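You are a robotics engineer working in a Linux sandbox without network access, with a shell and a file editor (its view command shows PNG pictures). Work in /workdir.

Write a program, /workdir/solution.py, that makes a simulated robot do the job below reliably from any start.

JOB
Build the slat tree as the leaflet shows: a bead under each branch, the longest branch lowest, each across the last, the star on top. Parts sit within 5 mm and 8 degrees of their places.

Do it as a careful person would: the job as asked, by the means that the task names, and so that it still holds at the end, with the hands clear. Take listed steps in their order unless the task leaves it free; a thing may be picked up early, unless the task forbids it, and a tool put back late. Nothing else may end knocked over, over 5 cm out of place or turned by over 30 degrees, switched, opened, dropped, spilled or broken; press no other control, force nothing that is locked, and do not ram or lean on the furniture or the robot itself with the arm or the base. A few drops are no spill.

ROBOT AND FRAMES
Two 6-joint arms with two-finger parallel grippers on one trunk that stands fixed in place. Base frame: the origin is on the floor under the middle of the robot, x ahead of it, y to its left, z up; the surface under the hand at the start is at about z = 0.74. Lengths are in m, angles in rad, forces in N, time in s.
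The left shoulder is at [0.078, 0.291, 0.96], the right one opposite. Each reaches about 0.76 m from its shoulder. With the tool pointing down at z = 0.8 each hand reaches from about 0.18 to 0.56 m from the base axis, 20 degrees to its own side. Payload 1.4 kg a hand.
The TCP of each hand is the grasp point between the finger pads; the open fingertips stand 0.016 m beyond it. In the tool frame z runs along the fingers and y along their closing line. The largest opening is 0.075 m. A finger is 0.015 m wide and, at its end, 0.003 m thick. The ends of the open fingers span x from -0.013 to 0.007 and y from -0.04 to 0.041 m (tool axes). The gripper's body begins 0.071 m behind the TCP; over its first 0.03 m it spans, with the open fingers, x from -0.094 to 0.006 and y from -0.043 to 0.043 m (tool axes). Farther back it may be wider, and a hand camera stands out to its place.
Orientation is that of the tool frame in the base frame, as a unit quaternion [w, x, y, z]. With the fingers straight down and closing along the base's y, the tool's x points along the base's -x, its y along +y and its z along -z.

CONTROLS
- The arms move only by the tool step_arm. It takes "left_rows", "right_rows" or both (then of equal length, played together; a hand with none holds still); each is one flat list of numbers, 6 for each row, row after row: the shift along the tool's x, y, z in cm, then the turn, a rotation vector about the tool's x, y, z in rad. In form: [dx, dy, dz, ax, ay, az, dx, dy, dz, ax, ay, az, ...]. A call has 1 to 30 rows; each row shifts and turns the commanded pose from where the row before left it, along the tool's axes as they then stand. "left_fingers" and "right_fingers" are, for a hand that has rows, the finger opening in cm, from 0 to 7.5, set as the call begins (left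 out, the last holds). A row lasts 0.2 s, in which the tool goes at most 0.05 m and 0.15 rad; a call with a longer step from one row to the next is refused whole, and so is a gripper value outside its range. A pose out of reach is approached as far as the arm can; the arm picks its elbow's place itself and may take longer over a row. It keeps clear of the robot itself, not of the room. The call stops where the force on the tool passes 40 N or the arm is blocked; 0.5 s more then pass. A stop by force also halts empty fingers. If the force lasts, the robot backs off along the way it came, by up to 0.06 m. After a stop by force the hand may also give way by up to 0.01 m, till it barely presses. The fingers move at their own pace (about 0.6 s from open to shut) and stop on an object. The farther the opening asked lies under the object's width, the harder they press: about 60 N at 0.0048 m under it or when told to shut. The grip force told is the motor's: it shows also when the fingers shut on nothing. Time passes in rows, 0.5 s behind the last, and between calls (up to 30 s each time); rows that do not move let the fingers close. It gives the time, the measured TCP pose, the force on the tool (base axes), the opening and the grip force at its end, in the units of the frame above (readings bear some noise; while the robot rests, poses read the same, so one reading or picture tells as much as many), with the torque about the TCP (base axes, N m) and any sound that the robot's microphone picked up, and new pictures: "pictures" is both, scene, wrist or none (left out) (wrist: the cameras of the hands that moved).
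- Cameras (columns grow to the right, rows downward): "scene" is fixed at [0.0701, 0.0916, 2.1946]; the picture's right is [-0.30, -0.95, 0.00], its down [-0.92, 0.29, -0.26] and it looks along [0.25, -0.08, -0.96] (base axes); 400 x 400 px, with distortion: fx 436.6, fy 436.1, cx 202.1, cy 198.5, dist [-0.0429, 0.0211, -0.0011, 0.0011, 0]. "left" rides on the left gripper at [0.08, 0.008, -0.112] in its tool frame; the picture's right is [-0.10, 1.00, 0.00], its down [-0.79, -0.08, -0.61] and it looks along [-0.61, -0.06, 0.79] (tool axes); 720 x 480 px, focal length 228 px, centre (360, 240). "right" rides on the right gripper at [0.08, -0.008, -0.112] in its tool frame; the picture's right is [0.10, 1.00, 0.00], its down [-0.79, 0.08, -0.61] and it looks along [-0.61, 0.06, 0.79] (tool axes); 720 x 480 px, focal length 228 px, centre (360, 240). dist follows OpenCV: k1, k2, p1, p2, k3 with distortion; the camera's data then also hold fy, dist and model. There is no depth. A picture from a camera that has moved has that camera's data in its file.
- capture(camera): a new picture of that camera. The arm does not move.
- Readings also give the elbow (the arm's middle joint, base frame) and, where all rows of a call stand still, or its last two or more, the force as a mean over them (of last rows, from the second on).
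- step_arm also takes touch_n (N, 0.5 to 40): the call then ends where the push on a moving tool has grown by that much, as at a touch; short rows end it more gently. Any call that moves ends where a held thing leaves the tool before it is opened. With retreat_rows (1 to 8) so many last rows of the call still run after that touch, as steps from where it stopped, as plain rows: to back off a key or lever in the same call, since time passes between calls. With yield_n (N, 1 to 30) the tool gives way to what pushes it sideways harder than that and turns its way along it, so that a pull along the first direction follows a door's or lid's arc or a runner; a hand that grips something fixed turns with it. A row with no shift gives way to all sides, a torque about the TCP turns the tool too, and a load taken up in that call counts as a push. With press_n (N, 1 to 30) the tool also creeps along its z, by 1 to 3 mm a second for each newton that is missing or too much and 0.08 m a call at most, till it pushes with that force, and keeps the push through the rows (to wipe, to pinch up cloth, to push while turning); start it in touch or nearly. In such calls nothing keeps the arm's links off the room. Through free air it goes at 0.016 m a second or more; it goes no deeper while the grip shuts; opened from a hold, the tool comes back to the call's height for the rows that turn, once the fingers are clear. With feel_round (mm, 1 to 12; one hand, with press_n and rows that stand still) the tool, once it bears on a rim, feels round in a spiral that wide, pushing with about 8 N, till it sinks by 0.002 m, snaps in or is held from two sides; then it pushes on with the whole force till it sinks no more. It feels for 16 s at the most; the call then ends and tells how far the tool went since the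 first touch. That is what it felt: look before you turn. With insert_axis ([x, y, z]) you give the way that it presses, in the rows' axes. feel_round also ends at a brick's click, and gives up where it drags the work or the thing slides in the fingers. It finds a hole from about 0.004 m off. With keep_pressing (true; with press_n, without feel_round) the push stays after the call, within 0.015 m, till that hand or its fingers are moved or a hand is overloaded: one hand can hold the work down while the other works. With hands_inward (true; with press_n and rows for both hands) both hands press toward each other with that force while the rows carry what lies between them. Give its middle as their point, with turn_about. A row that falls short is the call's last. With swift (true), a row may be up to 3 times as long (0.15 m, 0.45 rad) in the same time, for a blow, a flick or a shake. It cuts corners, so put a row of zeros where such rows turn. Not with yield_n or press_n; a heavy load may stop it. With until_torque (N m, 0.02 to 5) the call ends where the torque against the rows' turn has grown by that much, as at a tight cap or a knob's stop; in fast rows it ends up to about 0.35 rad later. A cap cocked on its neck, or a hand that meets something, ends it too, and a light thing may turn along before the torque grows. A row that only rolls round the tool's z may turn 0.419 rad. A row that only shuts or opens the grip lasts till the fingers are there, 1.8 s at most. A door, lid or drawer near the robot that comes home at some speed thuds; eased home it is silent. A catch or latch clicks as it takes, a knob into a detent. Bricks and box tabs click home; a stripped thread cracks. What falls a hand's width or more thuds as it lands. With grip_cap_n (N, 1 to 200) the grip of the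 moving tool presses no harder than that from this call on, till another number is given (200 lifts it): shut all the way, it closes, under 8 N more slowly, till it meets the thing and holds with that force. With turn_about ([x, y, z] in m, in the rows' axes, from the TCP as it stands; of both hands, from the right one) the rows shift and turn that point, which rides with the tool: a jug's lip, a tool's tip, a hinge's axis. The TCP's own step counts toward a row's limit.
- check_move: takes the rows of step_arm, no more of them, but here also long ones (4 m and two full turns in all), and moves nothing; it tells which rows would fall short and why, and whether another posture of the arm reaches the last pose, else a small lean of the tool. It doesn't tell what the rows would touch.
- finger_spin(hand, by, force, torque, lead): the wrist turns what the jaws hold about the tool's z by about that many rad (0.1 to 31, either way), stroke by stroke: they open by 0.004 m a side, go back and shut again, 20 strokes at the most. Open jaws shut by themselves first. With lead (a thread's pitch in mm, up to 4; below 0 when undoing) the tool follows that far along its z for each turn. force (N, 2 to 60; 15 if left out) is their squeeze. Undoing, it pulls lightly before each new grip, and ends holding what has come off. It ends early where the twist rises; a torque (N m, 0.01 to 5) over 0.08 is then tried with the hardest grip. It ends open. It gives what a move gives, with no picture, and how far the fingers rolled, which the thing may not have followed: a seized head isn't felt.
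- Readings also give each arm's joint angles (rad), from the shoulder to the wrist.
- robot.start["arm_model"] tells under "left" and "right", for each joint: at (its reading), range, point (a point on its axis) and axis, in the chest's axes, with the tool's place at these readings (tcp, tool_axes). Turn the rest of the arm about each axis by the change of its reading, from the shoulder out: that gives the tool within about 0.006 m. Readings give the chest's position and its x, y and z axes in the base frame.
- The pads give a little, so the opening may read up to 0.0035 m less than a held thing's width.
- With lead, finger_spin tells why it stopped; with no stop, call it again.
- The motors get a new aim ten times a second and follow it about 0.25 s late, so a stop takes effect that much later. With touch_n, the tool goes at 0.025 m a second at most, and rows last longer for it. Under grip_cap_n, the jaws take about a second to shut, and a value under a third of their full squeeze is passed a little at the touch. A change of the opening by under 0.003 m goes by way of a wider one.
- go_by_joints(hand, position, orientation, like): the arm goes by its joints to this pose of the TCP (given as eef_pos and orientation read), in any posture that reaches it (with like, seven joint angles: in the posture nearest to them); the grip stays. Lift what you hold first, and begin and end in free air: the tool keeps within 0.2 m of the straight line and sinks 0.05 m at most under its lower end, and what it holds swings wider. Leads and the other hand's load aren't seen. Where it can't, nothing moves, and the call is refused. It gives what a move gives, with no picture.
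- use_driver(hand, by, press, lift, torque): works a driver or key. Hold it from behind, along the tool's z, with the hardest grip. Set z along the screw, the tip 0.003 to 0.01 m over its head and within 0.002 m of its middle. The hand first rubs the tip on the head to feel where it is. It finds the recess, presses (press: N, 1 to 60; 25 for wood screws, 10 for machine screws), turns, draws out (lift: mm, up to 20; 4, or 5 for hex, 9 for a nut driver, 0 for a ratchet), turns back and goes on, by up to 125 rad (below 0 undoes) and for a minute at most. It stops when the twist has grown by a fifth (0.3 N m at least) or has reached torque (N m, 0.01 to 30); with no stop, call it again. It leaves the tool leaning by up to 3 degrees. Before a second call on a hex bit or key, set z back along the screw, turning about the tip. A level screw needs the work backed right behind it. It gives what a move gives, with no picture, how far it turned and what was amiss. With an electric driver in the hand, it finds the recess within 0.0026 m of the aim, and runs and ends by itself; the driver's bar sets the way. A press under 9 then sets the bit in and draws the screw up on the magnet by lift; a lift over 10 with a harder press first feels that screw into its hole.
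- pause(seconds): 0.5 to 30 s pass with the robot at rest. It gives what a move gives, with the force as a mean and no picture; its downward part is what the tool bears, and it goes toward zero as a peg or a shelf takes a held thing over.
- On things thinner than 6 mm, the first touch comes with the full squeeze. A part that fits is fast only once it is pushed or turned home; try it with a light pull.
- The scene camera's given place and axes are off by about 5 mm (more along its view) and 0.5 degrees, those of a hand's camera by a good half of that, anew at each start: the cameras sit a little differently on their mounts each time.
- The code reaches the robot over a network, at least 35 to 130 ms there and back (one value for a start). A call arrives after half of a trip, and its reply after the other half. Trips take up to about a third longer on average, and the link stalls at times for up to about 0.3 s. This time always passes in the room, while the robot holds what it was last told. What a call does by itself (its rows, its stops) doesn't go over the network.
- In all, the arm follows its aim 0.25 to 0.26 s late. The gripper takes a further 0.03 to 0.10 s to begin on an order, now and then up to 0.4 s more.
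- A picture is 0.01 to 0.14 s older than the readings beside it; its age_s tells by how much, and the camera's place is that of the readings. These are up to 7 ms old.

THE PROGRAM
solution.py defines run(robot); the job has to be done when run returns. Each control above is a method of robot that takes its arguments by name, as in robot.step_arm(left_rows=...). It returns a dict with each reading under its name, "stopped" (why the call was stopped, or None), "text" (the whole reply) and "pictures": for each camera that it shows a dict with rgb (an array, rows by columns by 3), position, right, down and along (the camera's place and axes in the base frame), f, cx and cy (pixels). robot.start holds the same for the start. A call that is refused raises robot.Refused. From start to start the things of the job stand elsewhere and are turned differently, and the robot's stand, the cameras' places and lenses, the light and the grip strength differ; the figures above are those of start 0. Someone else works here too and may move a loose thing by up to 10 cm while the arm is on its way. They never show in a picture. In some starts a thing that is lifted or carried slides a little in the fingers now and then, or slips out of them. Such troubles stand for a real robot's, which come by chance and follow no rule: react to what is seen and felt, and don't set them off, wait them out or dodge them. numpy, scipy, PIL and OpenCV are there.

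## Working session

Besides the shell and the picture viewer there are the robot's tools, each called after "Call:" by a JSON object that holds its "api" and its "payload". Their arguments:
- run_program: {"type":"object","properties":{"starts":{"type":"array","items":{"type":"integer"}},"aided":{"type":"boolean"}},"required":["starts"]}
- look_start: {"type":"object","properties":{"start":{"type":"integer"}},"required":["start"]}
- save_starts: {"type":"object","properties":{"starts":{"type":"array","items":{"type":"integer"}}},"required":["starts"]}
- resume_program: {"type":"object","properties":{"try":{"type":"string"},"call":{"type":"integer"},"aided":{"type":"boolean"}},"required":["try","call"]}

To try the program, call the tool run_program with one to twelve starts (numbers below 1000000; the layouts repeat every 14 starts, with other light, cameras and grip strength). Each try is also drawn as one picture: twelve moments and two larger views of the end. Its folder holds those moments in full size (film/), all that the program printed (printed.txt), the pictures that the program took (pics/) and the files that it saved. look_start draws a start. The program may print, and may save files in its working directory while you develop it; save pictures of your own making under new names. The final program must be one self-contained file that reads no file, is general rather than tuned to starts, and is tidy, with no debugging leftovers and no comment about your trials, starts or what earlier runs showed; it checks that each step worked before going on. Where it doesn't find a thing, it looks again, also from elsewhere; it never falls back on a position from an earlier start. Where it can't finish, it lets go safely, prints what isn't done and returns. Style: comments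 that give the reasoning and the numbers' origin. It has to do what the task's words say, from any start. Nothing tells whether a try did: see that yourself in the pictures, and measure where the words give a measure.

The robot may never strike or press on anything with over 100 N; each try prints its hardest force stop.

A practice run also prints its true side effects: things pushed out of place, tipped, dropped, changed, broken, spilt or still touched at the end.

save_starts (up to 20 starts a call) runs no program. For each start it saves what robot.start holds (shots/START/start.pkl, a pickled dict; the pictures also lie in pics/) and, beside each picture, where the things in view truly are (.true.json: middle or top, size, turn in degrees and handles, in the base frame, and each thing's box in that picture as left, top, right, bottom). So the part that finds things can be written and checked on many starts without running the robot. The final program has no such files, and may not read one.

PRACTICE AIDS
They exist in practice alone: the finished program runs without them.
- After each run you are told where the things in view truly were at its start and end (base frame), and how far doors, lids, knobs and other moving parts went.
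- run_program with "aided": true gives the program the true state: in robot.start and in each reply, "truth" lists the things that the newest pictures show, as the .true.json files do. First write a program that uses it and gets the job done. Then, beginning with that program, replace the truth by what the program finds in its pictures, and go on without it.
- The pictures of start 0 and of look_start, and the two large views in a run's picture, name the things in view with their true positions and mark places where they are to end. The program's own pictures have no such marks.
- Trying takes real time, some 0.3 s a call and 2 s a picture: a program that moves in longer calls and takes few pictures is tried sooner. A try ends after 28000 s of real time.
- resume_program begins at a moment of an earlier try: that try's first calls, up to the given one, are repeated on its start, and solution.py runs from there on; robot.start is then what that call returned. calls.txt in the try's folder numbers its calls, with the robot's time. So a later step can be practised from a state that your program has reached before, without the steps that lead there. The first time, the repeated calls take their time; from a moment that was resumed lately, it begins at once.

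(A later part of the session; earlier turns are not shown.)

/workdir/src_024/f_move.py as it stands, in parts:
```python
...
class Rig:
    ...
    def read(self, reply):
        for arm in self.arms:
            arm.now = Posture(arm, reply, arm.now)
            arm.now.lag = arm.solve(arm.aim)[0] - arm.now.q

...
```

```bash
cd /workdir; cat src/d_see.py; cat dev/q3.py; cat dev/ed.py
```

```text
# ---------------------------------------------------------------- seeing

VIEW_SPREAD = np.repeat([0.15 * DEG, 0.0006], 3)  # what the calibrated arm model leaves open
EDGE_NOISE = 0.4  # px
UNUSUAL = 0.1  # by how much better a fallen part has to fit its picture than one that lies as usual


def tint(rgb):
    """log(R/G) and log(G/B): they tell colours apart however bright the light is."""
    logs = np.log(cv2.GaussianBlur(rgb.astype(np.float32), (0, 0), 0.6) + 4)
    return logs[..., :2] - logs[..., 1:]


def likeness(kind, maps):
    """From 0 to 1, how well pixels have a kind of part's colour.

    Against the grey table the tints are: branch -0.17, 0.28; bead 0.15, 0.25;
    stand 0.22, 0.33; trunk and bark 0.19, 0.16; star 0.24, 0.85.
    """
    red, yellow = maps[..., 1], maps[..., 2]
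    if kind == "branch":
        return ramp(-red, 0.03, 0.13) * ramp(yellow, 0, 0.1)
    if kind == "star":
        return ramp(yellow, 0.3, 0.6) * ramp(red, 0.03, 0.1)
    if kind == "trunk":
        return ramp(red, 0.04, 0.15) * ramp(red - 0.62 * yellow, -0.02, 0.04)
    return ramp(red + 0.3 * yellow, 0.06, 0.18) * ramp(red - 0.36 * yellow, -0.01, 0.02)


def hull_of(pixels):
    return cv2.convexHull(np.float32(pixels))[:, 0]


def summit(curves, at):
    """The places of the curves' peaks near these indices, between the samples."""
    at = at.clip(1, curves.shape[1] - 2)
    a, b, c = (curves[np.arange(len(at)), at + k] for k in (-1, 0, 1))
    return at + np.clip(0.5 * (a - c) / np.minimum(a - 2 * b + c, -1e-6), -1, 1)


def unhidden(eye, points, pieces):
    """Which of these points lie behind none of the pieces."""
    seen = np.ones(len(points), bool)
    if len(points) and pieces:
        rays = points - eye
        rays /= np.linalg.norm(rays, axis=1)[:, None]
        middles = np.array([apply(T, solid.middle) for solid, T in pieces]) - eye
        miss = (middles ** 2).sum(1) - (middles @ rays.T).max(1).clip(0) ** 2
        for (solid, T), squared in zip(pieces, miss):
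            if squared < (solid.radius + 0.003) ** 2:
                back = inv(T)
                seen &= ~solid.hides(apply(back, eye), apply(back, points), 0.0012)
    return seen


class View(Estimate):
    """A hand camera's picture. Its pose T is that of the tool when it was taken."""

    def __init__(self, arm, picture, other):
        self.arm, self.posture = arm, arm.now
        self.f, self.centre = picture["f"], np.array([picture["cx"], picture["cy"]]) - 0.5
        rgb = picture["rgb"]
        self.size = np.array(rgb.shape[1::-1])
        self.expect(np.eye(4), VIEW_SPREAD)
        self.other_arm = other.pieces(load=False)
        tints = tint(rgb)
        if arm.white is None:  # the camera's colour cast, from the table's brighter half
            u, v = self.pixels_of(box(np.arange(0.3, 0.7, 0.01), np.arange(-0.4, 0.4, 0.01), [TABLE_Z])).T
            light = rgb[v, u].max(1)
            arm.white = np.median(tints[v, u][(light > np.percentile(light[light < 235], 30)) & (light < 235)], 0)
        self.maps = np.dstack([rgb @ np.float32([0.299, 0.587, 0.114]), tints - arm.white])

    def update(self):
        super().update()
        self.tool = self.arm.true_tool(self.posture) @ self.local
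        self.camera = self.tool @ self.arm.mount
        self.eye = self.camera[:3, 3]

    @property
    def T(self):
        return self.tool

    def levers(self):
        return {self: twists(self.T) * self.spread, self.arm: self.arm_levers}

    @cached_property
    def arm_levers(self):
        return self.arm.levers(self.posture)

    def camera_levers(self):
        seat = twists(self.camera) * ERROR_SPREAD[-1]
        return {**self.levers(), self.arm: np.hstack([self.arm_levers[:, :-6], seat])}

    def ahead(self, points):
        return (points - self.eye) @ self.camera[:3, :3]

    def project(self, points):
        Q = self.ahead(points)
        return Q[..., :2] / np.maximum(Q[..., 2:], 1e-3) * self.f + self.centre

    def frames(self, pixels, border=4):
        return ((pixels > border) & (pixels < self.size - 1 - border)).all(-1)

    def pixels_of(self, points):
        pixels = self.project(points)
        return pixels[self.frames(pixels)].round().astype(int)

    def drop(self, pixels, z):
        """Where the pixels' rays meet the level z (far away for rays that rise)."""
        rays = np.c_[(np.atleast_2d(pixels) - self.centre) / self.f, np.ones(np.size(pixels) // 2)] @ self.camera[:3, :3].T
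        return self.eye + rays * (self.eye[2] - z) / np.maximum(-rays[:, 2:], 1e-3)

    def robot(self):
        slider = body_pieces(self.T @ pose(p=0.006 * UP), camera=False)[:1]  # it stands 5 mm out of the gripper's body
        return hand_pieces(self.T, self.posture.opening, camera=False) + slider + self.other_arm

    def cover(self, pieces, grow):
        """A mask of the pixels that the pieces cover, grown by so many pixels."""
        mask = np.zeros(self.maps.shape[:2], np.uint8)
        for solid, T in pieces:
            points = apply(T, np.vstack([solid.corners, solid.dots]))
            points = points[self.ahead(points)[:, 2] > 0.005]
            if len(points):
                cv2.fillConvexPoly(mask, np.int32(hull_of(self.project(points)).round()), 1)
        return cv2.dilate(mask, np.ones((2 * grow + 1,) * 2)) > 0

    def along(self, corners, gap=2.5):
        """Points every few pixels on the corners' outline, and its outward normals in the picture."""
        depth, pixels = self.ahead(corners)[:, 2], self.project(corners)
        if depth.min() < 0.01:
            return np.zeros((0, 3)), np.zeros((0, 2))
        a = cv2.convexHull(np.float32(pixels), returnPoints=False)[:, 0]
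        b = np.roll(a, -1)
        sides = pixels[b] - pixels[a]
        lengths = np.linalg.norm(sides, axis=1) + 1e-9
        ends = np.cumsum(lengths)
        spots = np.arange(gap / 2, ends[-1], max(gap, ends[-1] / 400))
        k = np.searchsorted(ends, spots)
        a, b, share = a[k], b[k], 1 - (ends[k] - spots) / lengths[k]
        share = share * depth[a] / (share * depth[a] + (1 - share) * depth[b])
        points = corners[a] + (corners[b] - corners[a]) * share[:, None]
        inside = self.frames(self.project(points))
        return points[inside], (sides[k, ::-1] * [1, -1] / lengths[k, None])[inside]

    def edges(self, kind, pixels, normals, reach):
        """Search along the normals for a part's edge; gives the edge's pixels and where there was one.

        Colour tells which edge is the part's, but is blurred; brightness then tells its exact place.
        """
        steps = np.arange(-reach - 3, reach + 3.1, 0.5)
        lines = pixels[:, None] + normals[:, None] * steps[:, None]
        profiles = sum(cv2.remap(self.maps, np.float32(lines + normals[:, None, ::-1] * [side, -side]), None,
                                 cv2.INTER_CUBIC, borderMode=cv2.BORDER_REPLICATE) for side in (-1, 0, 1)) / 3
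        steps, each = steps[6:-6], np.arange(len(pixels))
        slope = profiles[:, 7:-5, 0] - profiles[:, 5:-7, 0]
        if kind in ("dark", "light"):
            slope = slope if kind == "dark" else -slope
            best = slope.argmax(1)
            found = (slope[each, best] > 8) & (best > 0) & (best < len(steps) - 1)
            place = summit(slope, best)
        else:
            total = np.cumsum(likeness(kind, profiles), axis=1)
            fall = (total[:, 5:-7] - total[:, :-12] - total[:, 11:-1] + total[:, 6:-6]) / 5
            rough = (fall - 0.1 * abs(steps) / reach).argmax(1)
            found, slope = fall[each, rough] > 0.35, abs(slope)
            # Before a thing of its own colour, a step of a sixth in brightness has to do; grain stays under that.
            alike = (total[:, 5:-7] - total[:, :-12] > 3) & (total[:, 11:-1] - total[:, 6:-6] > 3)
            contrast = alike * slope / (profiles[:, 6:-6, 0] + 20) * (1 - 0.3 * abs(steps) / reach)
            rough, found = np.where(found, rough, contrast.argmax(1)), found | (contrast.max(1) > 0.08)
            best = (slope * np.exp(-0.5 * ((steps - steps[rough, None]) / 1.3) ** 2)).argmax(1)
            place = np.where(slope[each, best] > 5, summit(slope, best), summit(fall, rough))
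        return pixels + normals * (steps[0] + 0.5 * place)[:, None], found


class Marks:
    """Points of a thing (its own axes) and the pixels where a view shows them.

    Only the miss along each normal counts. Neighbours on an outline err alike, so
    many of them weigh little more than a few.
    """

    def __init__(self, view, thing, points, pixels, normals, noise, sought=np.zeros((0, 3)), circular=False, kind=None):
        self.view, self.thing, self.points, self.pixels, self.normals = view, thing, points, pixels, normals
        self.noise, self.sought, self.circular, self.kind = noise, sought, circular, kind
        self.weight = (1 + len(points) / 10) ** -0.7 / noise ** 2

    def misses(self):
        return ((self.view.project(apply(self.thing.T, self.points)) - self.pixels) * self.normals).sum(1)

    def hits(self):
        return np.exp(-0.5 * self.misses() ** 2)

    def equations(self):
        """Normal equations for a small motion of the thing against the camera; far misses weigh little."""
        view, misses, T = self.view, self.misses(), self.thing.T
        points = apply(T, self.points)
        Q = view.ahead(points)
        pull = np.c_[self.normals, -(self.normals * Q[:, :2]).sum(1) / Q[:, 2]] * view.f / Q[:, 2:]
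        pull = pull @ view.camera[:3, :3].T
        J = np.c_[np.cross(points, pull), pull, misses]
        if self.circular:  # a circle tells nothing about a turn round its axis
            J[:, :3] -= np.outer(J[:, :6] @ twists(T)[:, 2], T[:3, 2])
        weights = self.weight / (1 + (misses / (2 * self.noise)) ** 2)
        common = weights @ J  # blur moves all of an outline in or out: that much tells nothing
        both = (J.T * weights) @ J - np.outer(common, common) / (weights.sum() + EDGE_NOISE ** -2)
        return both[:6, :6], both[:6, 6]


def agreement(marks, thing, beyond=0.0):
    """The share of a thing's visible outline that the pictures bear out, and that outline's size.

    With beyond, only what lies farther than that from its middle counts.
    """
    mine = [m for m in marks if m.thing is thing]
    sought = sum((np.linalg.norm(m.sought, axis=1) > beyond).sum() for m in mine)
    return sum(m.hits() @ (np.linalg.norm(m.points, axis=1) > beyond) for m in mine) / max(sought, 1), sought


def borne_out(marks, part):
    """Whether a part is where it should be: then it shows 0.5 to 0.9 of its outline, else under 0.2.

    A slat that has moved along itself still shows its sides, so the outermost bits in view must show too.
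    """
    farthest = max((norm(point) for m in marks if m.thing is part for point in m.sought), default=0)
    ends, size = agreement(marks, part, farthest - BRANCH_POINT)
    return agreement(marks, part)[0] > 0.3 and (ends > 0.25 or size < 6)


def fit(marks, free, rounds=3):
    """Gauss-Newton: change the free estimates (arms before views) till the marks agree."""
    ends = np.cumsum([len(e.x) for e in free])
    columns = {e: np.arange(end - len(e.x), end) for e, end in zip(free, ends)}
    for _ in range(rounds):
        H, g = np.eye(ends[-1]), np.concatenate([e.x for e in free])
        for m in marks:
            levers = m.thing.levers()
            for e, lever in m.view.camera_levers().items():
                levers[e] = levers.get(e, 0) - lever
            used = [e for e in levers if e in columns]
            if used and len(m.points):
                A, b = m.equations()
                L, at = np.hstack([levers[e] for e in used]), np.concatenate([columns[e] for e in used])
                H[np.ix_(at, at)] += L.T @ A @ L
                g[at] += L.T @ b
        step = np.linalg.solve(H, g)
        for e in free:
            e.x = e.x - step[columns[e]]
            e.update()


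def trace(view, part, scene, reach):
    """Marks on a part's outline and rims, sought within so many pixels of where it should be."""
    T, shape = part.T, part.shape
    if not view.frames(view.project(apply(T, shape.dots))).any():
        return []
    eye = apply(inv(T), view.eye)
    hiders = view.robot() + [piece for p in scene if p is not part for piece in p.pieces()]
    lines = [(solid.corners, shape.kind) for solid in shape.solids]
    flattened = view.f * (abs(eye[2]) - shape.height / 2) / (eye @ eye)  # px for 1 m on its top face
    lines += [(rim * [1, 1, np.sign(eye[2])], kind) for rim, kind in shape.rims if np.ptp(rim[:, 0]) * flattened > 3.5]
    marks = []
    for corners, kind in lines:
        points, normals = view.along(apply(T, corners))
        seen, own = unhidden(view.eye, points, hiders), apply(inv(T), points)
        for solid in shape.solids:
            if kind == shape.kind and solid.corners is not corners:
                seen &= ~solid.hides(eye, 2 * own - eye, 0.0002)
        if seen.any():
            pixels, found = view.edges(kind, view.project(points[seen]), normals[seen],
                                       reach if kind == shape.kind else min(reach, 3))
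            rough = 0.001 * view.f / norm(eye) * (shape is STAND and kind != "dark")  # the bark is uneven
            marks.append(Marks(view, part, own[seen][found], pixels[found], normals[seen][found],
                               max(EDGE_NOISE, reach / 5, rough), own[seen], len(corners) >= 16, kind))
    return marks


def trace_fingers(view, reach):
    """Marks on the black fingers' outline: they tell how the camera sits on the hand."""
    spans = ((0.1, 0.85, 10), (0.2, 0.9, 8), (0.4, 0.6, 3), (0.3, 0.7, 3), (0.1, 1, 14))
    line = FINGER_LINE + [0, view.posture.opening / 2, 0]
    points, ways = (np.array(column) for column in zip(
        *((a + (b - a) * share, b - a) for a, b, span in zip(line, line[1:], spans) for share in np.linspace(*span))))
    points, ways = np.vstack([points, points * [1, -1, 1]]), np.vstack([ways, ways * [-1, 1, -1]])
    pixels = view.project(apply(view.T, points))
    normals = (view.project(apply(view.T, points + ways / 100)) - pixels)[:, ::-1] * [-1, 1]
    normals /= np.linalg.norm(normals, axis=1)[:, None]
    pixels, found = view.edges("dark", pixels, normals, reach)
    return Marks(view, view, points[found], pixels[found], normals[found], max(EDGE_NOISE, reach / 5))


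def match(views, parts, scene, free, reaches):
    """Trace the parts and fit, seeking more narrowly each time; gives the last marks."""
    for reach in reaches:
        marks = [m for view in views for part in parts for m in trace(view, part, scene, reach)]
        fit(marks, free, 2)
    return marks


def lying(shape, rest, yaw, xy, floor):
    """The pose of a part that lies in one of its ways, its length along yaw."""
    turn, height = shape.rests[rest]
    return pose(rot_z(yaw) @ turn, [*xy, floor + height])


def guesses(view, outline, shapes, fallen):
    """For a blob's outline: the shapes and poses that could show so, each with its overlap."""
    floor = TABLE_Z + TRAY_FLOOR / 2
    xy, (length, width), angle = cv2.minAreaRect(np.float32(view.drop(outline, floor + 0.007)[:, :2]))
    yaw, area = (angle + 90 * (width > length)) * DEG, cv2.contourArea(outline)
    if norm(xy - view.eye[:2]) > min(0.55, 3.5 * (view.eye[2] - floor)):
        return
    for shape in shapes:
        for rest in range(len(shape.rests) if fallen else 1):
            turns = 12 if shape is STAR or (shape is BEAD and rest) else 1
            for turn in np.arange(turns) * math.pi * (1 + rest) / turns:
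                T = lying(shape, rest, yaw + turn, xy, floor)
                for _ in range(2):
                    model = hull_of(view.project(apply(T, shape.corners)))
                    if not 0.4 < cv2.contourArea(model) / area < 2.5:
                        break
                    spots = [view.drop(o, T[2, 3]) for o in (outline, model)]
                    T = shifted(T, np.subtract(*((s.min(0) + s.max(0)) / 2 for s in spots)))
                else:
                    model = hull_of(view.project(apply(T, shape.corners)))
                    common = cv2.intersectConvexConvex(outline, model)[0]
                    yield common / (area + cv2.contourArea(model) - common), rest, Part(shape, T)


def sightings(view, shapes, known=(), fallen=False):
    """Parts of these shapes that lie in plain view, other than the known ones, with their scores."""
    blind = view.cover(view.robot(), 2)
    taken = view.cover([piece for p in known for piece in p.pieces()], 2)
    seen = []
    for kind in sorted({shape.kind for shape in shapes}):
        mask = np.uint8((likeness(kind, view.maps) > 0.5) & (view.maps[..., 0] > 12) & ~taken)
        mask = cv2.morphologyEx(mask, cv2.MORPH_OPEN, cv2.getStructuringElement(cv2.MORPH_CROSS, (3, 3)))
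        for contour in cv2.findContours(mask, cv2.RETR_EXTERNAL, cv2.CHAIN_APPROX_NONE)[0]:
            contour = contour[:, 0]
            if cv2.contourArea(contour) < 25 or not view.frames(contour, 1).all() or blind[tuple(contour.T[::-1])].any():
                continue
            outline = hull_of(np.vstack([contour + d for d in ((0.5, 0), (-0.5, 0), (0, 0.5), (0, -0.5))]))
            options = guesses(view, outline, {shape for shape in shapes if shape.kind == kind}, fallen)
            scored = []
            for overlap, rest, part in sorted(options, key=lambda option: UNUSUAL * option[1] - option[0])[:4]:
                if overlap > 0.55:
                    marks = match([view], [part], known, [part.loosen(0.005, 0.15, 0.004, 0.05)], (4, 3, 2))
                    scored.append((agreement(marks, part)[0] - UNUSUAL * rest, part))
            seen += sorted((s for s in scored if s[0] > 0.55), key=lambda s: -s[0])[:1]
    return seen


from rp import *
from top import top
import lib
for f in sorted(glob.glob('/workdir/src_024/*.py')): exec(compile(open(f).read(),f,'exec'),lib.__dict__)
R=Replay('/workdir/runs/024_start36',527);B=lib.Builder(R);lib.SHOW=lambda *a:0;lib.LOG=lambda *a:0
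P=[];_p=B.push
B.push=lambda plan:(P.append(plan),_p(plan))
try:B.build()
except Stop:pass
pl=P[-1];print([T[:3,3] for T in pl.goal])
cv2.imwrite('/workdir/v2.png',top(B.scene,[x for T in (pl.goal[0],pl.goal[-1]) for x in hand_pieces(pl.grip.tool(T),0)]+[x for T in pl.goal for x in BEAD.pieces(T)])[100:700,300:1200])
def sub(f,*pairs):
    import glob
    f=f if '/' in f else glob.glob(f'/workdir/src/{f}_*.py')[0];s=open(f).read()
    for a,b in zip(pairs[::2],pairs[1::2]):
        if isinstance(a,tuple):
            i=s.index(a[0]);j=s.index(a[1],i) if a[1] else len(s);s=s[:i]+b+s[j:]
        else:
            assert a in s,a
            s=s.replace(a,b)
    open(f,'w').write(s)
```

```bash
cd /workdir; cat dev/rp.py; cat dev/rpf.py; cat dev/rec.py; cat dev/dbg.py; cat dev/fault.py; ls dev; ls runs | tail -15; ls runs/024_start29 | head
```

```text
"""Replay: run the current source against a recorded run's replies (no robot); stops where the calls differ."""
from lib import *
import lib
class Stop(BaseException):pass
class Replay:
    class Refused(Exception):pass
    def __init__(s,d,upto):
        s.L=load(d);s.i=0;s.upto=upto;s.start=s.get(0)
    def get(s,i):
        r=s.L[i][2]
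        if isinstance(r,str):raise s.Refused(r)
        s.last=dict(r,pictures={c:pic(p) for c,p in r['pictures'].items()});return s.last
    def __getattr__(s,n):
        def f(**k):
            s.i+=1
            if s.i>s.upto or s.i>=len(s.L):raise Stop
            n0,k0,_=s.L[s.i]
            if n0!=n or set(k)!=set(k0) or any(np.shape(k[a])!=np.shape(k0[a]) or (not isinstance(k[a],str) and not np.allclose(k[a],k0[a],atol=.05)) for a in k):print('DIFFERS at',s.i);raise Stop
            return s.get(s.i)
        return f
def replay(d,upto,log=False):
    R=Replay('/workdir/runs/'+d,upto);B=Builder(R);lib.SHOW=lambda *a:0;lib.LOG=(lambda *a:print(R.i,*a)) if log else lambda *a:0
    try:B.build()
    except Stop:pass
    return B
if __name__=='__main__':
    B=replay(sys.argv[1],int(sys.argv[2]))
    for a in B.arms:print(a.name,a.errors['zero']/DEG,a.errors['sag']/DEG,a.errors['foot'])
from rp import *
def replayf(d,upto,log=False):
    R=Replay('/workdir/runs/'+d,upto)
    class REC:
        @property
        def log(s):return range(R.i+1)
    lib.REC=REC();lib.MAX_MISHAPS=18;exec(open('fault.py').read(),lib.__dict__)
    B=Builder(R);lib.SHOW=lambda *a:0;lib.LOG=(lambda *a:print(R.i,*a)) if log else lambda *a:0
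    try:B.build()
    except Stop:pass
    return B

# ---- dev only: record replies
import pickle as _pk, time as _tm
class _Rec:
    def __init__(s,robot):
        s.r=robot;s.start=robot.start;s.Refused=robot.Refused;s.log=[('start',{},s.slim(robot.start))];s.last=robot.start
    def slim(s,r):
        r=dict(r);r['pictures']={k:{a:b for a,b in p.items() if a!='rgb'} for k,p in (r.get('pictures') or {}).items()};return r
    def __getattr__(s,n):
        def f(**k):
            try: r=getattr(s.r,n)(**k)
            except s.Refused as e:
                s.log.append((n,k,str(e)));raise
            s.log.append((n,k,s.slim(r)));s.last=r;return r
        return f
_run=run
def run(robot):
    global REC
    REC=_Rec(robot)
    try:_run(REC)
    finally:_pk.dump(REC.log,open('log.pkl','wb'))

# ---- dev only: logging
MAX_MISHAPS=18
import time as _t
np.set_printoptions(precision=2,suppress=True,linewidth=190)
_LF=open('log.txt','w');_N=[0];_T0=_t.process_time()
def LOG(*a):
    a=[round(float(x),4) if isinstance(x,(float,np.floating)) else x for x in a]
    print(f'[{len(REC.log)-1} {_t.process_time()-_T0:.0f}s]',*a,file=_LF,flush=True)
_KN={'tree bead':'bead','tree branch':'branch','log slice stand':'stand','square tree trunk':'trunk','tree top star':'star'}
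def SHOW(tag,views,parts,marks):
    out=[]
    for p in parts:
        a,n=agreement(marks,p);s=f'{p.shape.kind} {a:.2f}/{n}'
        c=[q for q in REC.last.get('truth',[]) if _KN.get(q['name'])==p.shape.kind]
        if c:
            q=min(c,key=lambda q:norm(q['centre']-p.T[:3,3]));s+=f" d{((p.T[:3,3]-q['centre'])*1e3).round(1)} tilt {math.acos(min(1,abs(p.T[2,2])))/DEG:.1f}/{q['tilt']} yaw {yaw_of(p.T)/DEG:.1f}/{q['yaw']:.0f} z{q['centre'][2]}"
        out.append(s)
    LOG(tag,' | '.join(out));ims=[]
    for v in views[:2]:
        m=v.maps;g=m[...,0];im=np.dstack([g*np.exp(-m[...,2]),g,g*np.exp(m[...,1])]).clip(0,255).astype(np.uint8)
        if not parts:ims.append(im[::-1,::-1]);continue
        o=np.int32(np.clip(v.project(parts[-1].T[:3,3])-[130,170],0,[460,220]));im=cv2.resize(im[o[1]:o[1]+260,o[0]:o[0]+260],None,fx=2,fy=2,interpolation=cv2.INTER_CUBIC)
        for p in parts:
            for so,T in p.pieces():
                P=apply(T,so.corners)
                if v.ahead(P)[:,2].min()>.01: cv2.polylines(im,[np.int32(((hull_of(v.project(P))-o+.5)*2-.5)*8)],True,(255,0,255),1,cv2.LINE_AA,3)
        for k in marks:
            if k.view is v:
                for u in k.pixels: cv2.circle(im,tuple(int(x) for x in (u-o+.5)*2),0,(255,255,0),-1)
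        ims.append(im[::-1,::-1])
    cv2.imwrite(f'show_{len(REC.log)-1:04d}_{tag}.jpg',np.hstack(ims),[1,85])

# ---- dev only: injected faults
_take,_mount=Builder.take,Builder.mount
_cnt={}
_rng=np.random.default_rng(1)
DROPS={('trunk',1):0,('trunk',2):0.03,('bead',1):0.08,('48 mm branch',1):0.08,('star',1):0,('star',2):0.04}
MOVES={1,4}
SHORT=True
def _ftake(s,plan):
    _take(s,plan);n=plan.part.shape.name;_cnt[n]=_cnt.get(n,0)+1;arm=plan.grip.arm
    if (n,_cnt[n]) in DROPS:
        h=DROPS[n,_cnt[n]]
        with suppress(Mishap):
            if h:s.glide(arm,raised(arm.tool,h)@pose(rot_z(.3)@rot_y(.1 if n=='trunk' else .3)))
        LOG('FAULT drop',n);s.grip(arm,arm.width+.012)
        if n=='star':s.glide(arm,backed(arm.tool,.05))
        s.grip(arm,SHUT)
def _fmount(s,plan,seat):
    if len(s.tree) in MOVES:
        MOVES.discard(len(s.tree));st=s.tree[0];T=st.T;_rng=np.random.default_rng(len(REC.log))
        for _ in range(30):
            st.expect(shifted(T@pose(rot_z(_rng.uniform(-.35,.35))),rot_z(_rng.uniform(0,6.28))[:,0]*_rng.uniform(.04,.1)))
            seat=s.seat();p=plan_mount(s,plan.part,plan.part.T,seat,plan.grip)
            if p:LOG('FAULT move',(st.T-T)[:2,3]*1e3,(yaw_of(st.T)-yaw_of(T))/DEG);plan=p;break
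        else:st.expect(T);seat=s.seat();plan=plan_mount(s,plan.part,plan.part.T,seat,plan.grip)
    return _mount(s,plan,seat)
Builder.take,Builder.mount=_ftake,_fmount
if SHORT:   # short tree: trunk, bead, 48 mm branch, star at the tip
    _seat,_step=Builder.seat,Builder.step
    KIT[3],KIT[15]=KIT[15],KIT[3];KIT[4],KIT[16]=KIT[16],KIT[4]
    def _fseat(s):
        if len(s.tree)!=4:return _seat(s)
        foot=STAND_DEPTH-TRUNK_LENGTH/2+7*.028
        return Seat(s.tree[1],STAR,foot+STAR.height/2,TRUNK_LENGTH/2-foot,[0])
    def _fstep(s):
        if len(s.tree)==5:raise RuntimeError('short tree done')
        return _step(s)
    Builder.seat,Builder.step=_fseat,_fstep
TR.pkl
arm0.py
c1.py
c2.py
c3.py
c4.py
cal0.pkl
cal1.pkl
cal10.pkl
cal11.pkl
cal12.pkl
cal13.pkl
cal2.pkl
cal3.pkl
cal4.pkl
cal5.pkl
cal6.pkl
cal7.pkl
cal8.pkl
cal9.pkl
dbg.py
dry.sh
e1.py
e2.py
e3.py
e4.py
e5.py
e6.py
e7.py
e8.py
e9.py
ed.py
f1.py
fake.py
fault.py
fr.pkl
fr1.py
fr2.pkl
fr2.py
fr3.py
fr4.py
fr5.pkl
fr5.py
g1.py
g2.py
g3.py
g4.pkl
g4.py
g5.py
g6.py
g7.py
k1.py
k10.py
k11.py
k12.py
k13.py
k2.py
k3.py
k4.py
k5.py
k6.py
k7.py
k8.py
k9.py
kin.py
lib.py
m1.py
m2.py
m3.py
m4.py
m5.py
m6.py
o1.txt
o2.txt
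p1.py
p2.py
p3.py
p4.py
p5.py
par.sh
pj.py
q1.py
q2.py
q3.py
q4.py
r1.py
rec.py
rp.py
rpf.py
s1.py
s2.py
s3.py
s4.py
s5.py
s6.py
s7.py
s8.py
s9.py
t1.py
t10.py
t11.py
t2.py
t3.py
t30.py
t31.py
t32.py
t4.py
t5.py
t6.py
t7.py
t8.py
t9.py
ta.pkl
tb.pkl
top.py
v1.py
v2.py
v3.py
v4.py
v5.py
v6.py
v7.py
vis0.py
023_start10
023_start4
023_start7
024_start28
024_start29
024_start30
024_start31
024_start32
024_start33
024_start34
024_start35
024_start36
024_start37
024_start38
024_start39
calls.txt
film
film.png
log.pkl
log.txt
pics
printed.txt
show_0026_stand.jpg
show_0028_stand.jpg
show_0030_stand.jpg
```

```bash
cd /workdir; cat src/c_arm.py; cat src/a_geom.py
```

```text
# ---------------------------------------------------------------- the arms

JOINTS = [0, 1, 3, 4, 5, 6]  # of the seven readings, the third belongs to no real joint
# Link sizes, as arm_model gives them: the two shoulder axes lie 0.02 m apart, then come
# upper arm, forearm, the wrist's link and the TCP's place from the wrist's last two axes.
SHOULDER, UPPER_ARM, FOREARM, WRIST = 0.02, 0.264, np.array([0.245, 0, 0.06]), 0.074
TCP_OFFSET = np.array([0.044, 0, 0.1663])
STRAIGHT = math.atan2(FOREARM[2], FOREARM[0])  # the elbow's reading at full stretch
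BACKLASH = 0.0023  # rad either way in the first joint's gear, which no weight takes up
LINK_MASSES = (1.2, 1.0, 0.45, 0.4, 0.6)  # rough, in kg: the calibration scales their effect
LINK_SOLIDS = (Solid(box((-0.035, 0.035), (-0.045, 0.045), (0, 0.30))),
               Solid(box((-0.03, 0.28), (-0.04, 0.04), (0.025, 0.095))),
               Solid(box((-0.03, 0.105), (-0.035, 0.035), (-0.03, 0.10))))
# Gripper body (the task's figures), wrist motor, and the camera with its rod, in tool axes.
HAND_SOLIDS = [Solid(box((-0.094, 0.006), (-0.05, 0.05), (-0.101, -0.071))),
               Solid(box((-0.09, -0.014), (-0.03, 0.03), (-0.17, -0.10)))]
CAMERA_SOLIDS = [Solid(box((-0.012, 0.012), (-0.02, 0.02), (-0.022, 0)) @ rot_y(38 * DEG) + [0.08, 0, -0.112]),
                 Solid(box((-0.014, 0.08), (-0.012, 0.012), (-0.135, -0.118)))]
# A fingertip's outline as its camera sees it; y counts outward from the pad.
FINGER_LINE = np.array([[5.5, 19.6, -40], [5.5, 7.7, -11.6], [5.5, 2.8, 15.7],
                        [5.5, 0.45, 15.7], [-9.0, 0.45, 15.7], [-39.0, 0.45, -30]]) / 1000
FINGER_SOLIDS = {side: [Solid(*(box((back, 0.0055), (0, side * thick), [z]) for back, thick, z in pair))
                        for pair in (((-0.009, 0.003, 0.0157), (-0.027, 0.008, -0.012)),
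                                     ((-0.027, 0.008, -0.012), (-0.052, 0.024, -0.05)),
                                     ((-0.052, 0.024, -0.05), (-0.094, 0.036, -0.074)))]
                 for side in (-1, 1)}
# The robot's own chest: the shelf that bears both arms, and the scene camera's mast on it.
CHEST = Shape("chest", [Solid(box((-0.1, 0.164), (-0.43, 0.43), (0.8, 0.86)), box((-0.1, 0.154), (-0.43, 0.43), [0.79])),
                        Solid(box((-0.1, 0.06), (-0.07, 0.07), (0.86, 1.5)))])

# What lies between the motors' readings and the true pose, as (usual value, spread): the
# joints' zeros; their give under gravity (per N m), play under gravity and give under
# friction; the tilt of the arm's foot and the TCP's error in the middle of its workspace;
# the camera's seat. The spreads cover the task's "some millimetres and 2 to 6 degrees";
# the survey fits all of it anew.
ERRORS = {"zero": (np.zeros(6), np.array([0.4, 0.8, 0.8, 3, 2.5, 2.5]) * DEG),
          "sag": (np.array([0, 0.04, 0.06, 0.22, 0.03, 0]) * DEG, np.array([0, 0.03, 0.07, 0.12, 0.1, 0]) * DEG),
          "play": (np.array([0, 0, 0, 0.1, 0.13, 0]) * DEG, np.array([0, 0, 0, 0.08, 0.07, 0]) * DEG),
          "drag": (np.array([0, -0.13, -0.12, -0.09, -0.15, -0.08]), np.full(6, 0.05)),
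          "foot": (np.array([0, -0.9 * DEG, 0, 0, 0, 0]), np.r_[0.4 * DEG, 0.5 * DEG, 0, 0.002, 0.002, 0.001]),
          "camera": (np.zeros(6), np.repeat([0.25 * DEG, 0.003], 3))}
ERROR_MEAN, ERROR_SPREAD = (np.array([pair[i] for pair in ERRORS.values()]) for i in (0, 1))


def finger_pieces(tool, opening):
    return [(solid, shifted(tool, tool[:3, 1] * side * opening / 2))
            for side, solids in FINGER_SOLIDS.items() for solid in solids]


def body_pieces(tool, camera=True):
    return [(solid, tool) for solid in HAND_SOLIDS + CAMERA_SOLIDS * camera]


def hand_pieces(tool, opening, camera=True):
    return finger_pieces(tool, opening) + body_pieces(tool, camera)


HAND_DOTS = np.vstack([apply(T, np.vstack([s.corners, s.dots[::4]])) for s, T in hand_pieces(np.eye(4), 0.06)])


class Mishap(Exception):
    """A step did not work; it is taken up anew after a fresh look."""


class Posture:
    """One reading of an arm, with all that its true pose depends on."""

    def __init__(self, arm, reply, before=None):
        w, x, y, z = reply[arm.name + "_orientation"]
        self.read = pose(Rotation.from_quat([x, y, z, w]).as_matrix(), reply[arm.name + "_eef_pos"])
        self.q = arm.solve(self.read)[0]
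        if before:
            self.q[0] = np.clip(before.q[0], self.q[0] - BACKLASH, self.q[0] + BACKLASH)
        self.opening = reply[arm.name + "_gripper_width"]
        self.force = np.array(reply[arm.name + "_contact_force"])
        self.lag = np.zeros(6)


class Arm:
    def __init__(self, name, start):
        self.name, self.side = name, 1 if name == "left" else -1
        model = start["arm_model"][name]
        self.limits = np.array(model["range"])[JOINTS]
        self.foot = np.array(start["chest position"]) + np.array(model["point"][0]) * [1, 1, 0]
        self.now = Posture(self, start)
        self.aim = self.now.read  # rows count from the commanded pose
        self.heading = np.zeros(6)  # from -1 to 1, the way that each joint last went
        self.trim = np.zeros(3)  # by how much the tool has to be aimed beyond its goal hereabouts
        picture = start["pictures"][name]
        axes = Rotation.from_matrix(np.array([picture[k] for k in ("right", "down", "along")]).T)
        self.given_mount = inv(self.now.read) @ pose(axes.as_matrix(), picture["position"])
        self.middle = pose(hand_axes(0, 0), [0.35, 0.3 * self.side, 0.9])
        self.x = np.zeros(ERROR_MEAN.size)
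        self.white = None
        self.held, self.width, self.tries = None, 0.0, 0  # tries: to mount what it holds
        self.failed = []  # tool poses at which a step went wrong
        self.update()

    def update(self):
        self.errors = dict(zip(ERRORS, ERROR_MEAN + ERROR_SPREAD * self.x.reshape(-1, 6)))
        self.tilt = pose(rot(self.errors["foot"][:3]), self.foot) @ pose(p=-self.foot)
        self.mount = self.given_mount @ nudge(self.errors["camera"])
        # Degrees at the wrist would be centimetres at the TCP, which is off by millimetres
        # only: so the readings hold a shift that makes up for them.
        q = self.solve(self.middle)[0]
        self.shift = self.errors["foot"][3:] + (self.middle - self.bent_frames(q)[-1])[:3, 3]
        levers = self.bent_levers(q, 0)
        self.shift_levers = np.eye(3, ERROR_MEAN.size, 27) - levers[3:] - np.cross(levers[:3].T, self.middle[:3, 3]).T

    def frames(self, q):
        """Frames of upper arm, forearm, wrist and tool for these joint angles."""
        R = rot_z(-self.side * q[0])
        upper = pose(R @ rot_y(q[1]), self.foot + SHOULDER * R[:, 0])
        fore = upper @ pose(rot_y(q[2] - math.pi / 2), UPPER_ARM * UP)
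        wrist = fore @ pose(rot_y(q[3]), FOREARM)
        R = rot_z(self.side * (q[4] - math.pi / 2)) @ rot_x(-self.side * q[5]) @ rot_y(math.pi / 2)
        return upper, fore, wrist, wrist @ pose(R, R @ TCP_OFFSET + [WRIST, 0, 0])

    def solve(self, tool):
        """Joint angles (elbow up) for a tool pose, and how much of the arm's length is to spare."""
        R = tool[:3, :3]
        x, y, z = tool[:3, 3] - R @ TCP_OFFSET - self.foot
        bearing = math.atan2(y, x)
        R = rot_z(-bearing) @ R
        pitch = math.pi / 2 + math.atan2(-R[0, 2], -R[2, 2])
        swing = math.asin(max(-1, min(1, R[1, 2])))
        R = (rot_y(pitch) @ rot_z(swing)).T @ R
        out, up = math.hypot(x, y) - SHOULDER - WRIST * math.cos(pitch), z + WRIST * math.sin(pitch)
        a, b, span = UPPER_ARM, norm(FOREARM), math.hypot(out, up)
        raised = math.atan2(up, out) + math.acos(min(1, (a * a + span * span - b * b) / (2 * a * span)))
        fore = (math.atan2(up - a * math.sin(raised), out - a * math.cos(raised))
                - math.atan2(FOREARM[2], FOREARM[0]))
        q = np.array([-self.side * bearing, math.pi / 2 - raised, raised - fore, pitch + fore,
                      math.pi / 2 + self.side * swing, -self.side * math.atan2(R[2, 1], R[1, 1])])
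        return q, a + b - span

    def gravity(self, q):
        """The torque of the arm's weight about each joint."""
        upper, fore, wrist, tool = self.frames(q)
        joints = [upper[:3, 3], fore[:3, 3], wrist[:3, 3], apply(tool, -TCP_OFFSET)]
        centres = np.array([(a + b) / 2 for a, b in zip(joints, joints[1:])]
                           + [joints[3] + d * tool[:3, 2] for d in (0.016, 0.076)])
        torque = np.zeros(6)
        for j, axis in enumerate([upper[:3, 1]] * 3 + [self.side * wrist[:3, 2]]):
            lever = np.dot(LINK_MASSES[j:], centres[j:] - joints[j])
            torque[j + 1] = 9.8 * (lever[0] * axis[1] - lever[1] * axis[0])
        return torque

    def slack(self, q):
        """True joint angles less the motors', at rest."""
        torque = self.gravity(q)
        return self.errors["zero"] + self.errors["sag"] * torque + self.errors["play"] * np.tanh(torque / 0.1)

    def bent_frames(self, q, lag=0):
        return [self.tilt @ T for T in self.frames(q + self.slack(q) + self.errors["drag"] * lag)]

    def outward(self, q):
        """The direction from the shoulder to the wrist."""
        return rot_z(-self.side * q[0]) @ rot_y(q[1] + (q[2] - STRAIGHT) / 2)[:, 2]

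    def true_frames(self, q, lag=0):
        """Where the links truly are at these motor angles.

        The joints bring the shift about in one linear step. Toward full stretch, where the
        elbow turns far for it, that step falls short by shift^2 / (4 * length to spare).
        """
        out, spare = self.outward(q), (UPPER_ARM + norm(FOREARM)) * (1 - math.cos((q[2] - STRAIGHT) / 2))
        shift = self.shift - out * (self.shift @ out) ** 2 / (4 * spare + 0.004)
        return [shifted(T, shift) for T in self.bent_frames(q, lag)]

    def true_tool(self, posture):
        return self.true_frames(posture.q, posture.lag)[-1]

    def bent_levers(self, q, lag):
        upper, fore, wrist, tool = self.bent_frames(q)
        knuckle, torque = apply(tool, -TCP_OFFSET), self.gravity(q)
        axes = np.array([-self.side * UP, upper[:3, 1], fore[:3, 1], wrist[:3, 1],
                         self.side * wrist[:3, 2], -self.side * tool[:3, 2]])
        points = [self.foot, upper[:3, 3], fore[:3, 3], wrist[:3, 3], knuckle, knuckle]
        blocks = [np.c_[axes, np.cross(points, axes)].T * k for k in (1, torque, np.tanh(torque / 0.1), lag)]
        return np.hstack(blocks + [twists(pose(p=self.foot))[:, :3], np.zeros((6, 9))])

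    def levers(self, posture):
        """How each of the errors moves the tool."""
        levers = self.bent_levers(posture.q, posture.lag)
        levers[3:] += self.shift_levers
        return levers * ERROR_SPREAD.ravel()

    @property
    def tool(self):
        return self.true_tool(self.now)

    def holds(self):
        """Whether the fingers are still held apart by what they took."""
        return bool(self.held) and self.width / 2 < self.now.opening < self.width + 0.004

    def mishap(self, tool, what):
        self.failed.append(tool)
        return Mishap(f"the {self.name} hand {what}")

    def motors_for(self, tool):
        """Motor angles that truly bring the tool there, and the leeway left to the arm's limits.

        Leeway is in rad; 1 mm of length to spare, or of distance from the arm itself, counts as 0.01 rad.
        """
        true, spare = self.solve(inv(self.tilt) @ tool)
        leeway = min(10 * spare, self.joint_room(true) + 0.03)  # the hard stops lie 0.03 rad beyond the ranges
        out = self.outward(true)
        along = self.shift @ out
        spare += along
        leeway = min(leeway, 10 * (spare - 1.05 * abs(along)))  # beyond that, a farther aim brings the hand back
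        if leeway < 0:
            return true, leeway
        short = (spare + 0.001 - math.sqrt((spare + 0.001) ** 2 - along ** 2)) / 2  # as in true_frames
        q = self.solve(inv(self.tilt) @ shifted(tool, short * out - self.shift))[0]
        q = q - self.slack(q)
        return q, min(leeway, self.joint_room(q), max(0, 10 * self.body_room(q)) if tool[0, 3] < 0.33 else 1)

    def joint_room(self, q):
        return min((q - self.limits[:, 0]).min(), (self.limits[:, 1] - q).min())

    def body_room(self, q):
        """How much nearer the hand may come to the chest or its own arm; going by its readings, the robot halts there."""
        upper, fore, _, tool = self.frames(q)
        hand = apply(tool, HAND_DOTS)
        spine = np.vstack([np.linspace(self.foot - 0.08 * UP, self.foot, 3), np.linspace(upper[:3, 3], fore[:3, 3], 9)])
        # It keeps about 7 mm from the shelf and 55 mm from the axes of the arm's foot and upper arm.
        return min(CHEST.solids[0].clearance(hand) - 0.007, cdist(hand, spine).min() - 0.055)

    def links(self, tool):
        """The solids of the arm behind the hand, with the tool at this pose."""
        return list(zip(LINK_SOLIDS, self.true_frames(self.motors_for(tool)[0])))

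    def pieces(self, q=None, load=True):
        """The arm's solids and those of what it holds, at these motor angles or as it stands."""
        *links, tool = self.true_frames(self.now.q if q is None else q)
        held = self.held.shape.pieces(tool @ self.held.local) if load and self.held else []
        return list(zip(LINK_SOLIDS, links)) + hand_pieces(tool, self.now.opening) + held


import heapq
import math
from collections import namedtuple
from contextlib import suppress
from functools import cached_property
from itertools import islice, product, takewhile

import cv2
import numpy as np
from scipy.spatial import ConvexHull
from scipy.spatial.distance import cdist
from scipy.spatial.transform import Rotation

# ---------------------------------------------------------------- geometry

DEG = math.pi / 180
UP = np.array([0.0, 0.0, 1.0])


def rot_x(a):
    c, s = math.cos(a), math.sin(a)
    return np.array([[1, 0, 0], [0, c, -s], [0, s, c]])


def rot_y(a):
    c, s = math.cos(a), math.sin(a)
    return np.array([[c, 0, s], [0, 1, 0], [-s, 0, c]])


def rot_z(a):
    c, s = math.cos(a), math.sin(a)
    return np.array([[c, -s, 0], [s, c, 0], [0, 0, 1]])


def rot(vector):
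    return cv2.Rodrigues(np.array(vector, float))[0]


def rotvec(R):
    return Rotation.from_matrix(R).as_rotvec()


def pose(R=np.eye(3), p=(0, 0, 0)):
    T = np.eye(4)
    T[:3, :3], T[:3, 3] = R, p
    return T


def inv(T):
    return pose(T[:3, :3].T, -T[:3, :3].T @ T[:3, 3])


def apply(T, points):
    return points @ T[:3, :3].T + T[:3, 3]


def shifted(T, by):
    return pose(T[:3, :3], T[:3, 3] + by)


def nudge(x):
    """The pose for six numbers: a rotation vector, then a shift."""
    return pose(rot(x[:3]), x[3:])


def twists(T):
    """Turns about a pose's axes and shifts along them, as turns and shifts about the base's origin."""
    R, (x, y, z) = T[:3, :3], T[:3, 3]
    out = np.zeros((6, 6))
    out[:3, :3] = out[3:, 3:] = R
    out[3:, :3] = np.array([[0, -z, y], [z, 0, -x], [-y, x, 0]]) @ R
    return out


def between(A, B, step):
    """Poses on the straight way from A (left out) to B; 1 rad counts as 0.3 m."""
    turn, shift = rotvec(A[:3, :3].T @ B[:3, :3]), B[:3, 3] - A[:3, 3]
    n = max(1, math.ceil(max(norm(shift), 0.3 * norm(turn)) / step))
    return [pose(A[:3, :3] @ rot(turn * i / n), A[:3, 3] + shift * i / n) for i in range(1, n + 1)]


def norm(v):
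    return float(np.linalg.norm(v))


def yaw_of(T):
    return math.atan2(T[1, 0], T[0, 0])


def ramp(x, low, high):
    return np.clip((x - low) / (high - low), 0, 1)


def hand_axes(yaw, lean):
    """Tool axes with a level closing line; the fingers point down and, by lean, toward yaw."""
    return rot_z(yaw) @ rot_y(math.pi - lean)


def box(xs, ys, zs):
    return np.array(list(product(xs, ys, zs)), float)


def circle(radius, z, n=24):
    a = np.arange(n) * 2 * math.pi / n
    return np.c_[radius * np.cos(a), radius * np.sin(a), np.full(n, z)]


class Solid:
    """A convex piece. It gives outlines, hides things from a camera and tells clearances."""

    def __init__(self, *corners):
        self.corners = np.vstack(corners)
        hull = ConvexHull(self.corners)
        planes = np.unique(hull.equations.round(6), axis=0)
        self.normals, self.offsets = planes[:, :3], planes[:, 3]
        self.middle = self.corners.mean(0)
        self.radius = np.linalg.norm(self.corners - self.middle, axis=1).max()
        gap = 0.005 if np.ptp(self.corners, axis=0).min() < 0.04 else 0.02
        edges = {tuple(sorted((s[i], s[i - 1]))) for s in hull.simplices for i in range(3)}
        dots = np.vstack([np.linspace(a, b, 2 + int(norm(a - b) / gap))
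                          for a, b in self.corners[sorted(edges)]])
        self.dots = dots[np.unique((dots / gap).round(), axis=0, return_index=True)[1]]

    def clearance(self, points):
        """Least distance of the points from the solid (never too large; 0.05 m at most)."""
        near = points[((points - self.middle) ** 2).sum(1) < (self.radius + 0.05) ** 2]
        return (near @ self.normals.T + self.offsets).max(1).min(initial=0.05)

    def hides(self, eye, points, grow):
        """Which points the solid, grown by a margin, hides from the eye."""
        height = self.normals @ eye + self.offsets - grow
        slope = (points - eye) @ self.normals.T + 1e-12
        cross = -height / slope
        enter = np.where(slope < 0, cross, 0).max(1).clip(0)
        return enter < np.where(slope > 0, cross, 1).min(1).clip(max=1)
```

```bash
cd /workdir; python3 - <<'E'
import glob,re,numpy as np
np.set_printoptions(precision=1,suppress=True,linewidth=200)
for f in sorted(glob.glob('runs/024_*/log.txt')):
    L=open(f).read().split('\n')
    for i,l in enumerate(L):
        if 'in hand' in l:
            v=[float(x) for x in re.findall(r'-?\d+\.\d*',l.split('in hand')[1])]
            v=np.array(v)
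            if abs(v[:3]).max()>3.5 or abs(v[3:]).max()>4:
                print(f.split('/')[1],L[i-1][:40],l)
E
```

```text
024_start28 [69 33s] held bead 0.79/49 [69 33s] in hand 1 [-2.5   0.81  4.76] [ 0.1   1.23 -0.07]
024_start29 [147 46s] held bead 0.70/35 [147 46s] in hand 6 [-2.74  1.11  2.98] [ 1.33 -5.9  -1.46]
024_start29 [150 50s] held bead 0.93/31 [150 50s] in hand 1 [-0.39 -0.05 -0.47] [0.18 7.39 0.2 ]
024_start29 [433 91s] held branch 0.70/179 [433 91s] in hand 1 [-1.51 -2.1  10.41] [-0.11 -5.92 -0.21]
024_start29 [481 100s] held bead 0.94/35 [481 100s] in hand 1 [-0.79 -3.73 -0.54] [ 1.45  1.59 -1.57]
024_start29 [530 107s] held branch 0.72/43 [530 107s] in hand 3 [ 7.75 -2.04  2.63] [ 2.67 14.52  1.87]
024_start29 [534 107s] held branch 0.81/35 [534 107s] in hand 1 [-3.61 -1.26 -0.58] [ 6.96 -5.13 -2.1 ]
024_start30 [83 35s] held bead 0.71/42 [83 35s] in hand 1 [ 2.72 -1.31 -1.47] [-2.77  5.7   4.43]
024_start31 [37 21s] held trunk 0.92/139 [37 21s] in hand 1 [ 6.21 -0.98  1.44] [ 0.05  1.33 -0.2 ]
024_start31 [49 22s] held trunk 0.87/157 [49 22s] in hand 1 [ 5.54 -0.11  1.07] [-0.02 -0.19  0.06]
024_start31 [69 24s] held trunk 0.85/176 [69 24s] in hand 1 [ 4.52 -0.06  1.11] [-0.    0.26  0.01]
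024_start31 [346 53s] held bead 0.04/42 [346 53s] in hand 27 [ 1.25 -0.1  -6.61] [ -1.53 -10.25   1.65]
024_start31 [355 54s] held bead 0.86/34 [355 54s] in hand 3 [0.81 0.32 2.05] [ 1.11 10.89 -0.91]
024_start31 [553 74s] held star 0.80/66 [553 74s] in hand 1 [-0.53 -0.28 -2.8 ] [-1.17 -8.55 -0.79]
024_start33 [286 53s] held bead 0.77/62 [286 53s] in hand 1 [ 1.63  1.31 -4.33] [ 0.61 -1.08 -0.66]
024_start33 [391 59s] held branch 0.89/43 [391 59s] in hand 1 [5.3  1.52 2.59] [-2.05 10.29 -1.14]
024_start34 [72 34s] held bead 0.85/60 [72 34s] in hand 1 [-0.12  0.04  0.52] [0.81 4.81 0.39]
024_start34 [85 37s] held bead 0.80/44 [85 37s] in hand 1 [ 4.18  1.89 -2.15] [ 1.92 -1.57 -3.1 ]
024_start36 [670 109s] held star 0.67/62 [670 109s] in hand 1 [-0.58 -0.23  0.31] [ 2.66 -6.39  5.42]
024_start37 [73 36s] held bead 0.64/55 [73 36s] in hand 2 [ 1.97  0.1  -3.55] [-1.01  0.27  0.77]
024_start37 [448 65s] held bead 0.90/63 [448 65s] in hand 1 [-0.05 -0.1   3.11] [-0.31  4.98 -0.17]
024_start38 [417 63s] held branch 0.68/54 [417 63s] in hand 1 [-0.42 -0.07  0.3 ] [-3.37  5.14 -0.87]
```

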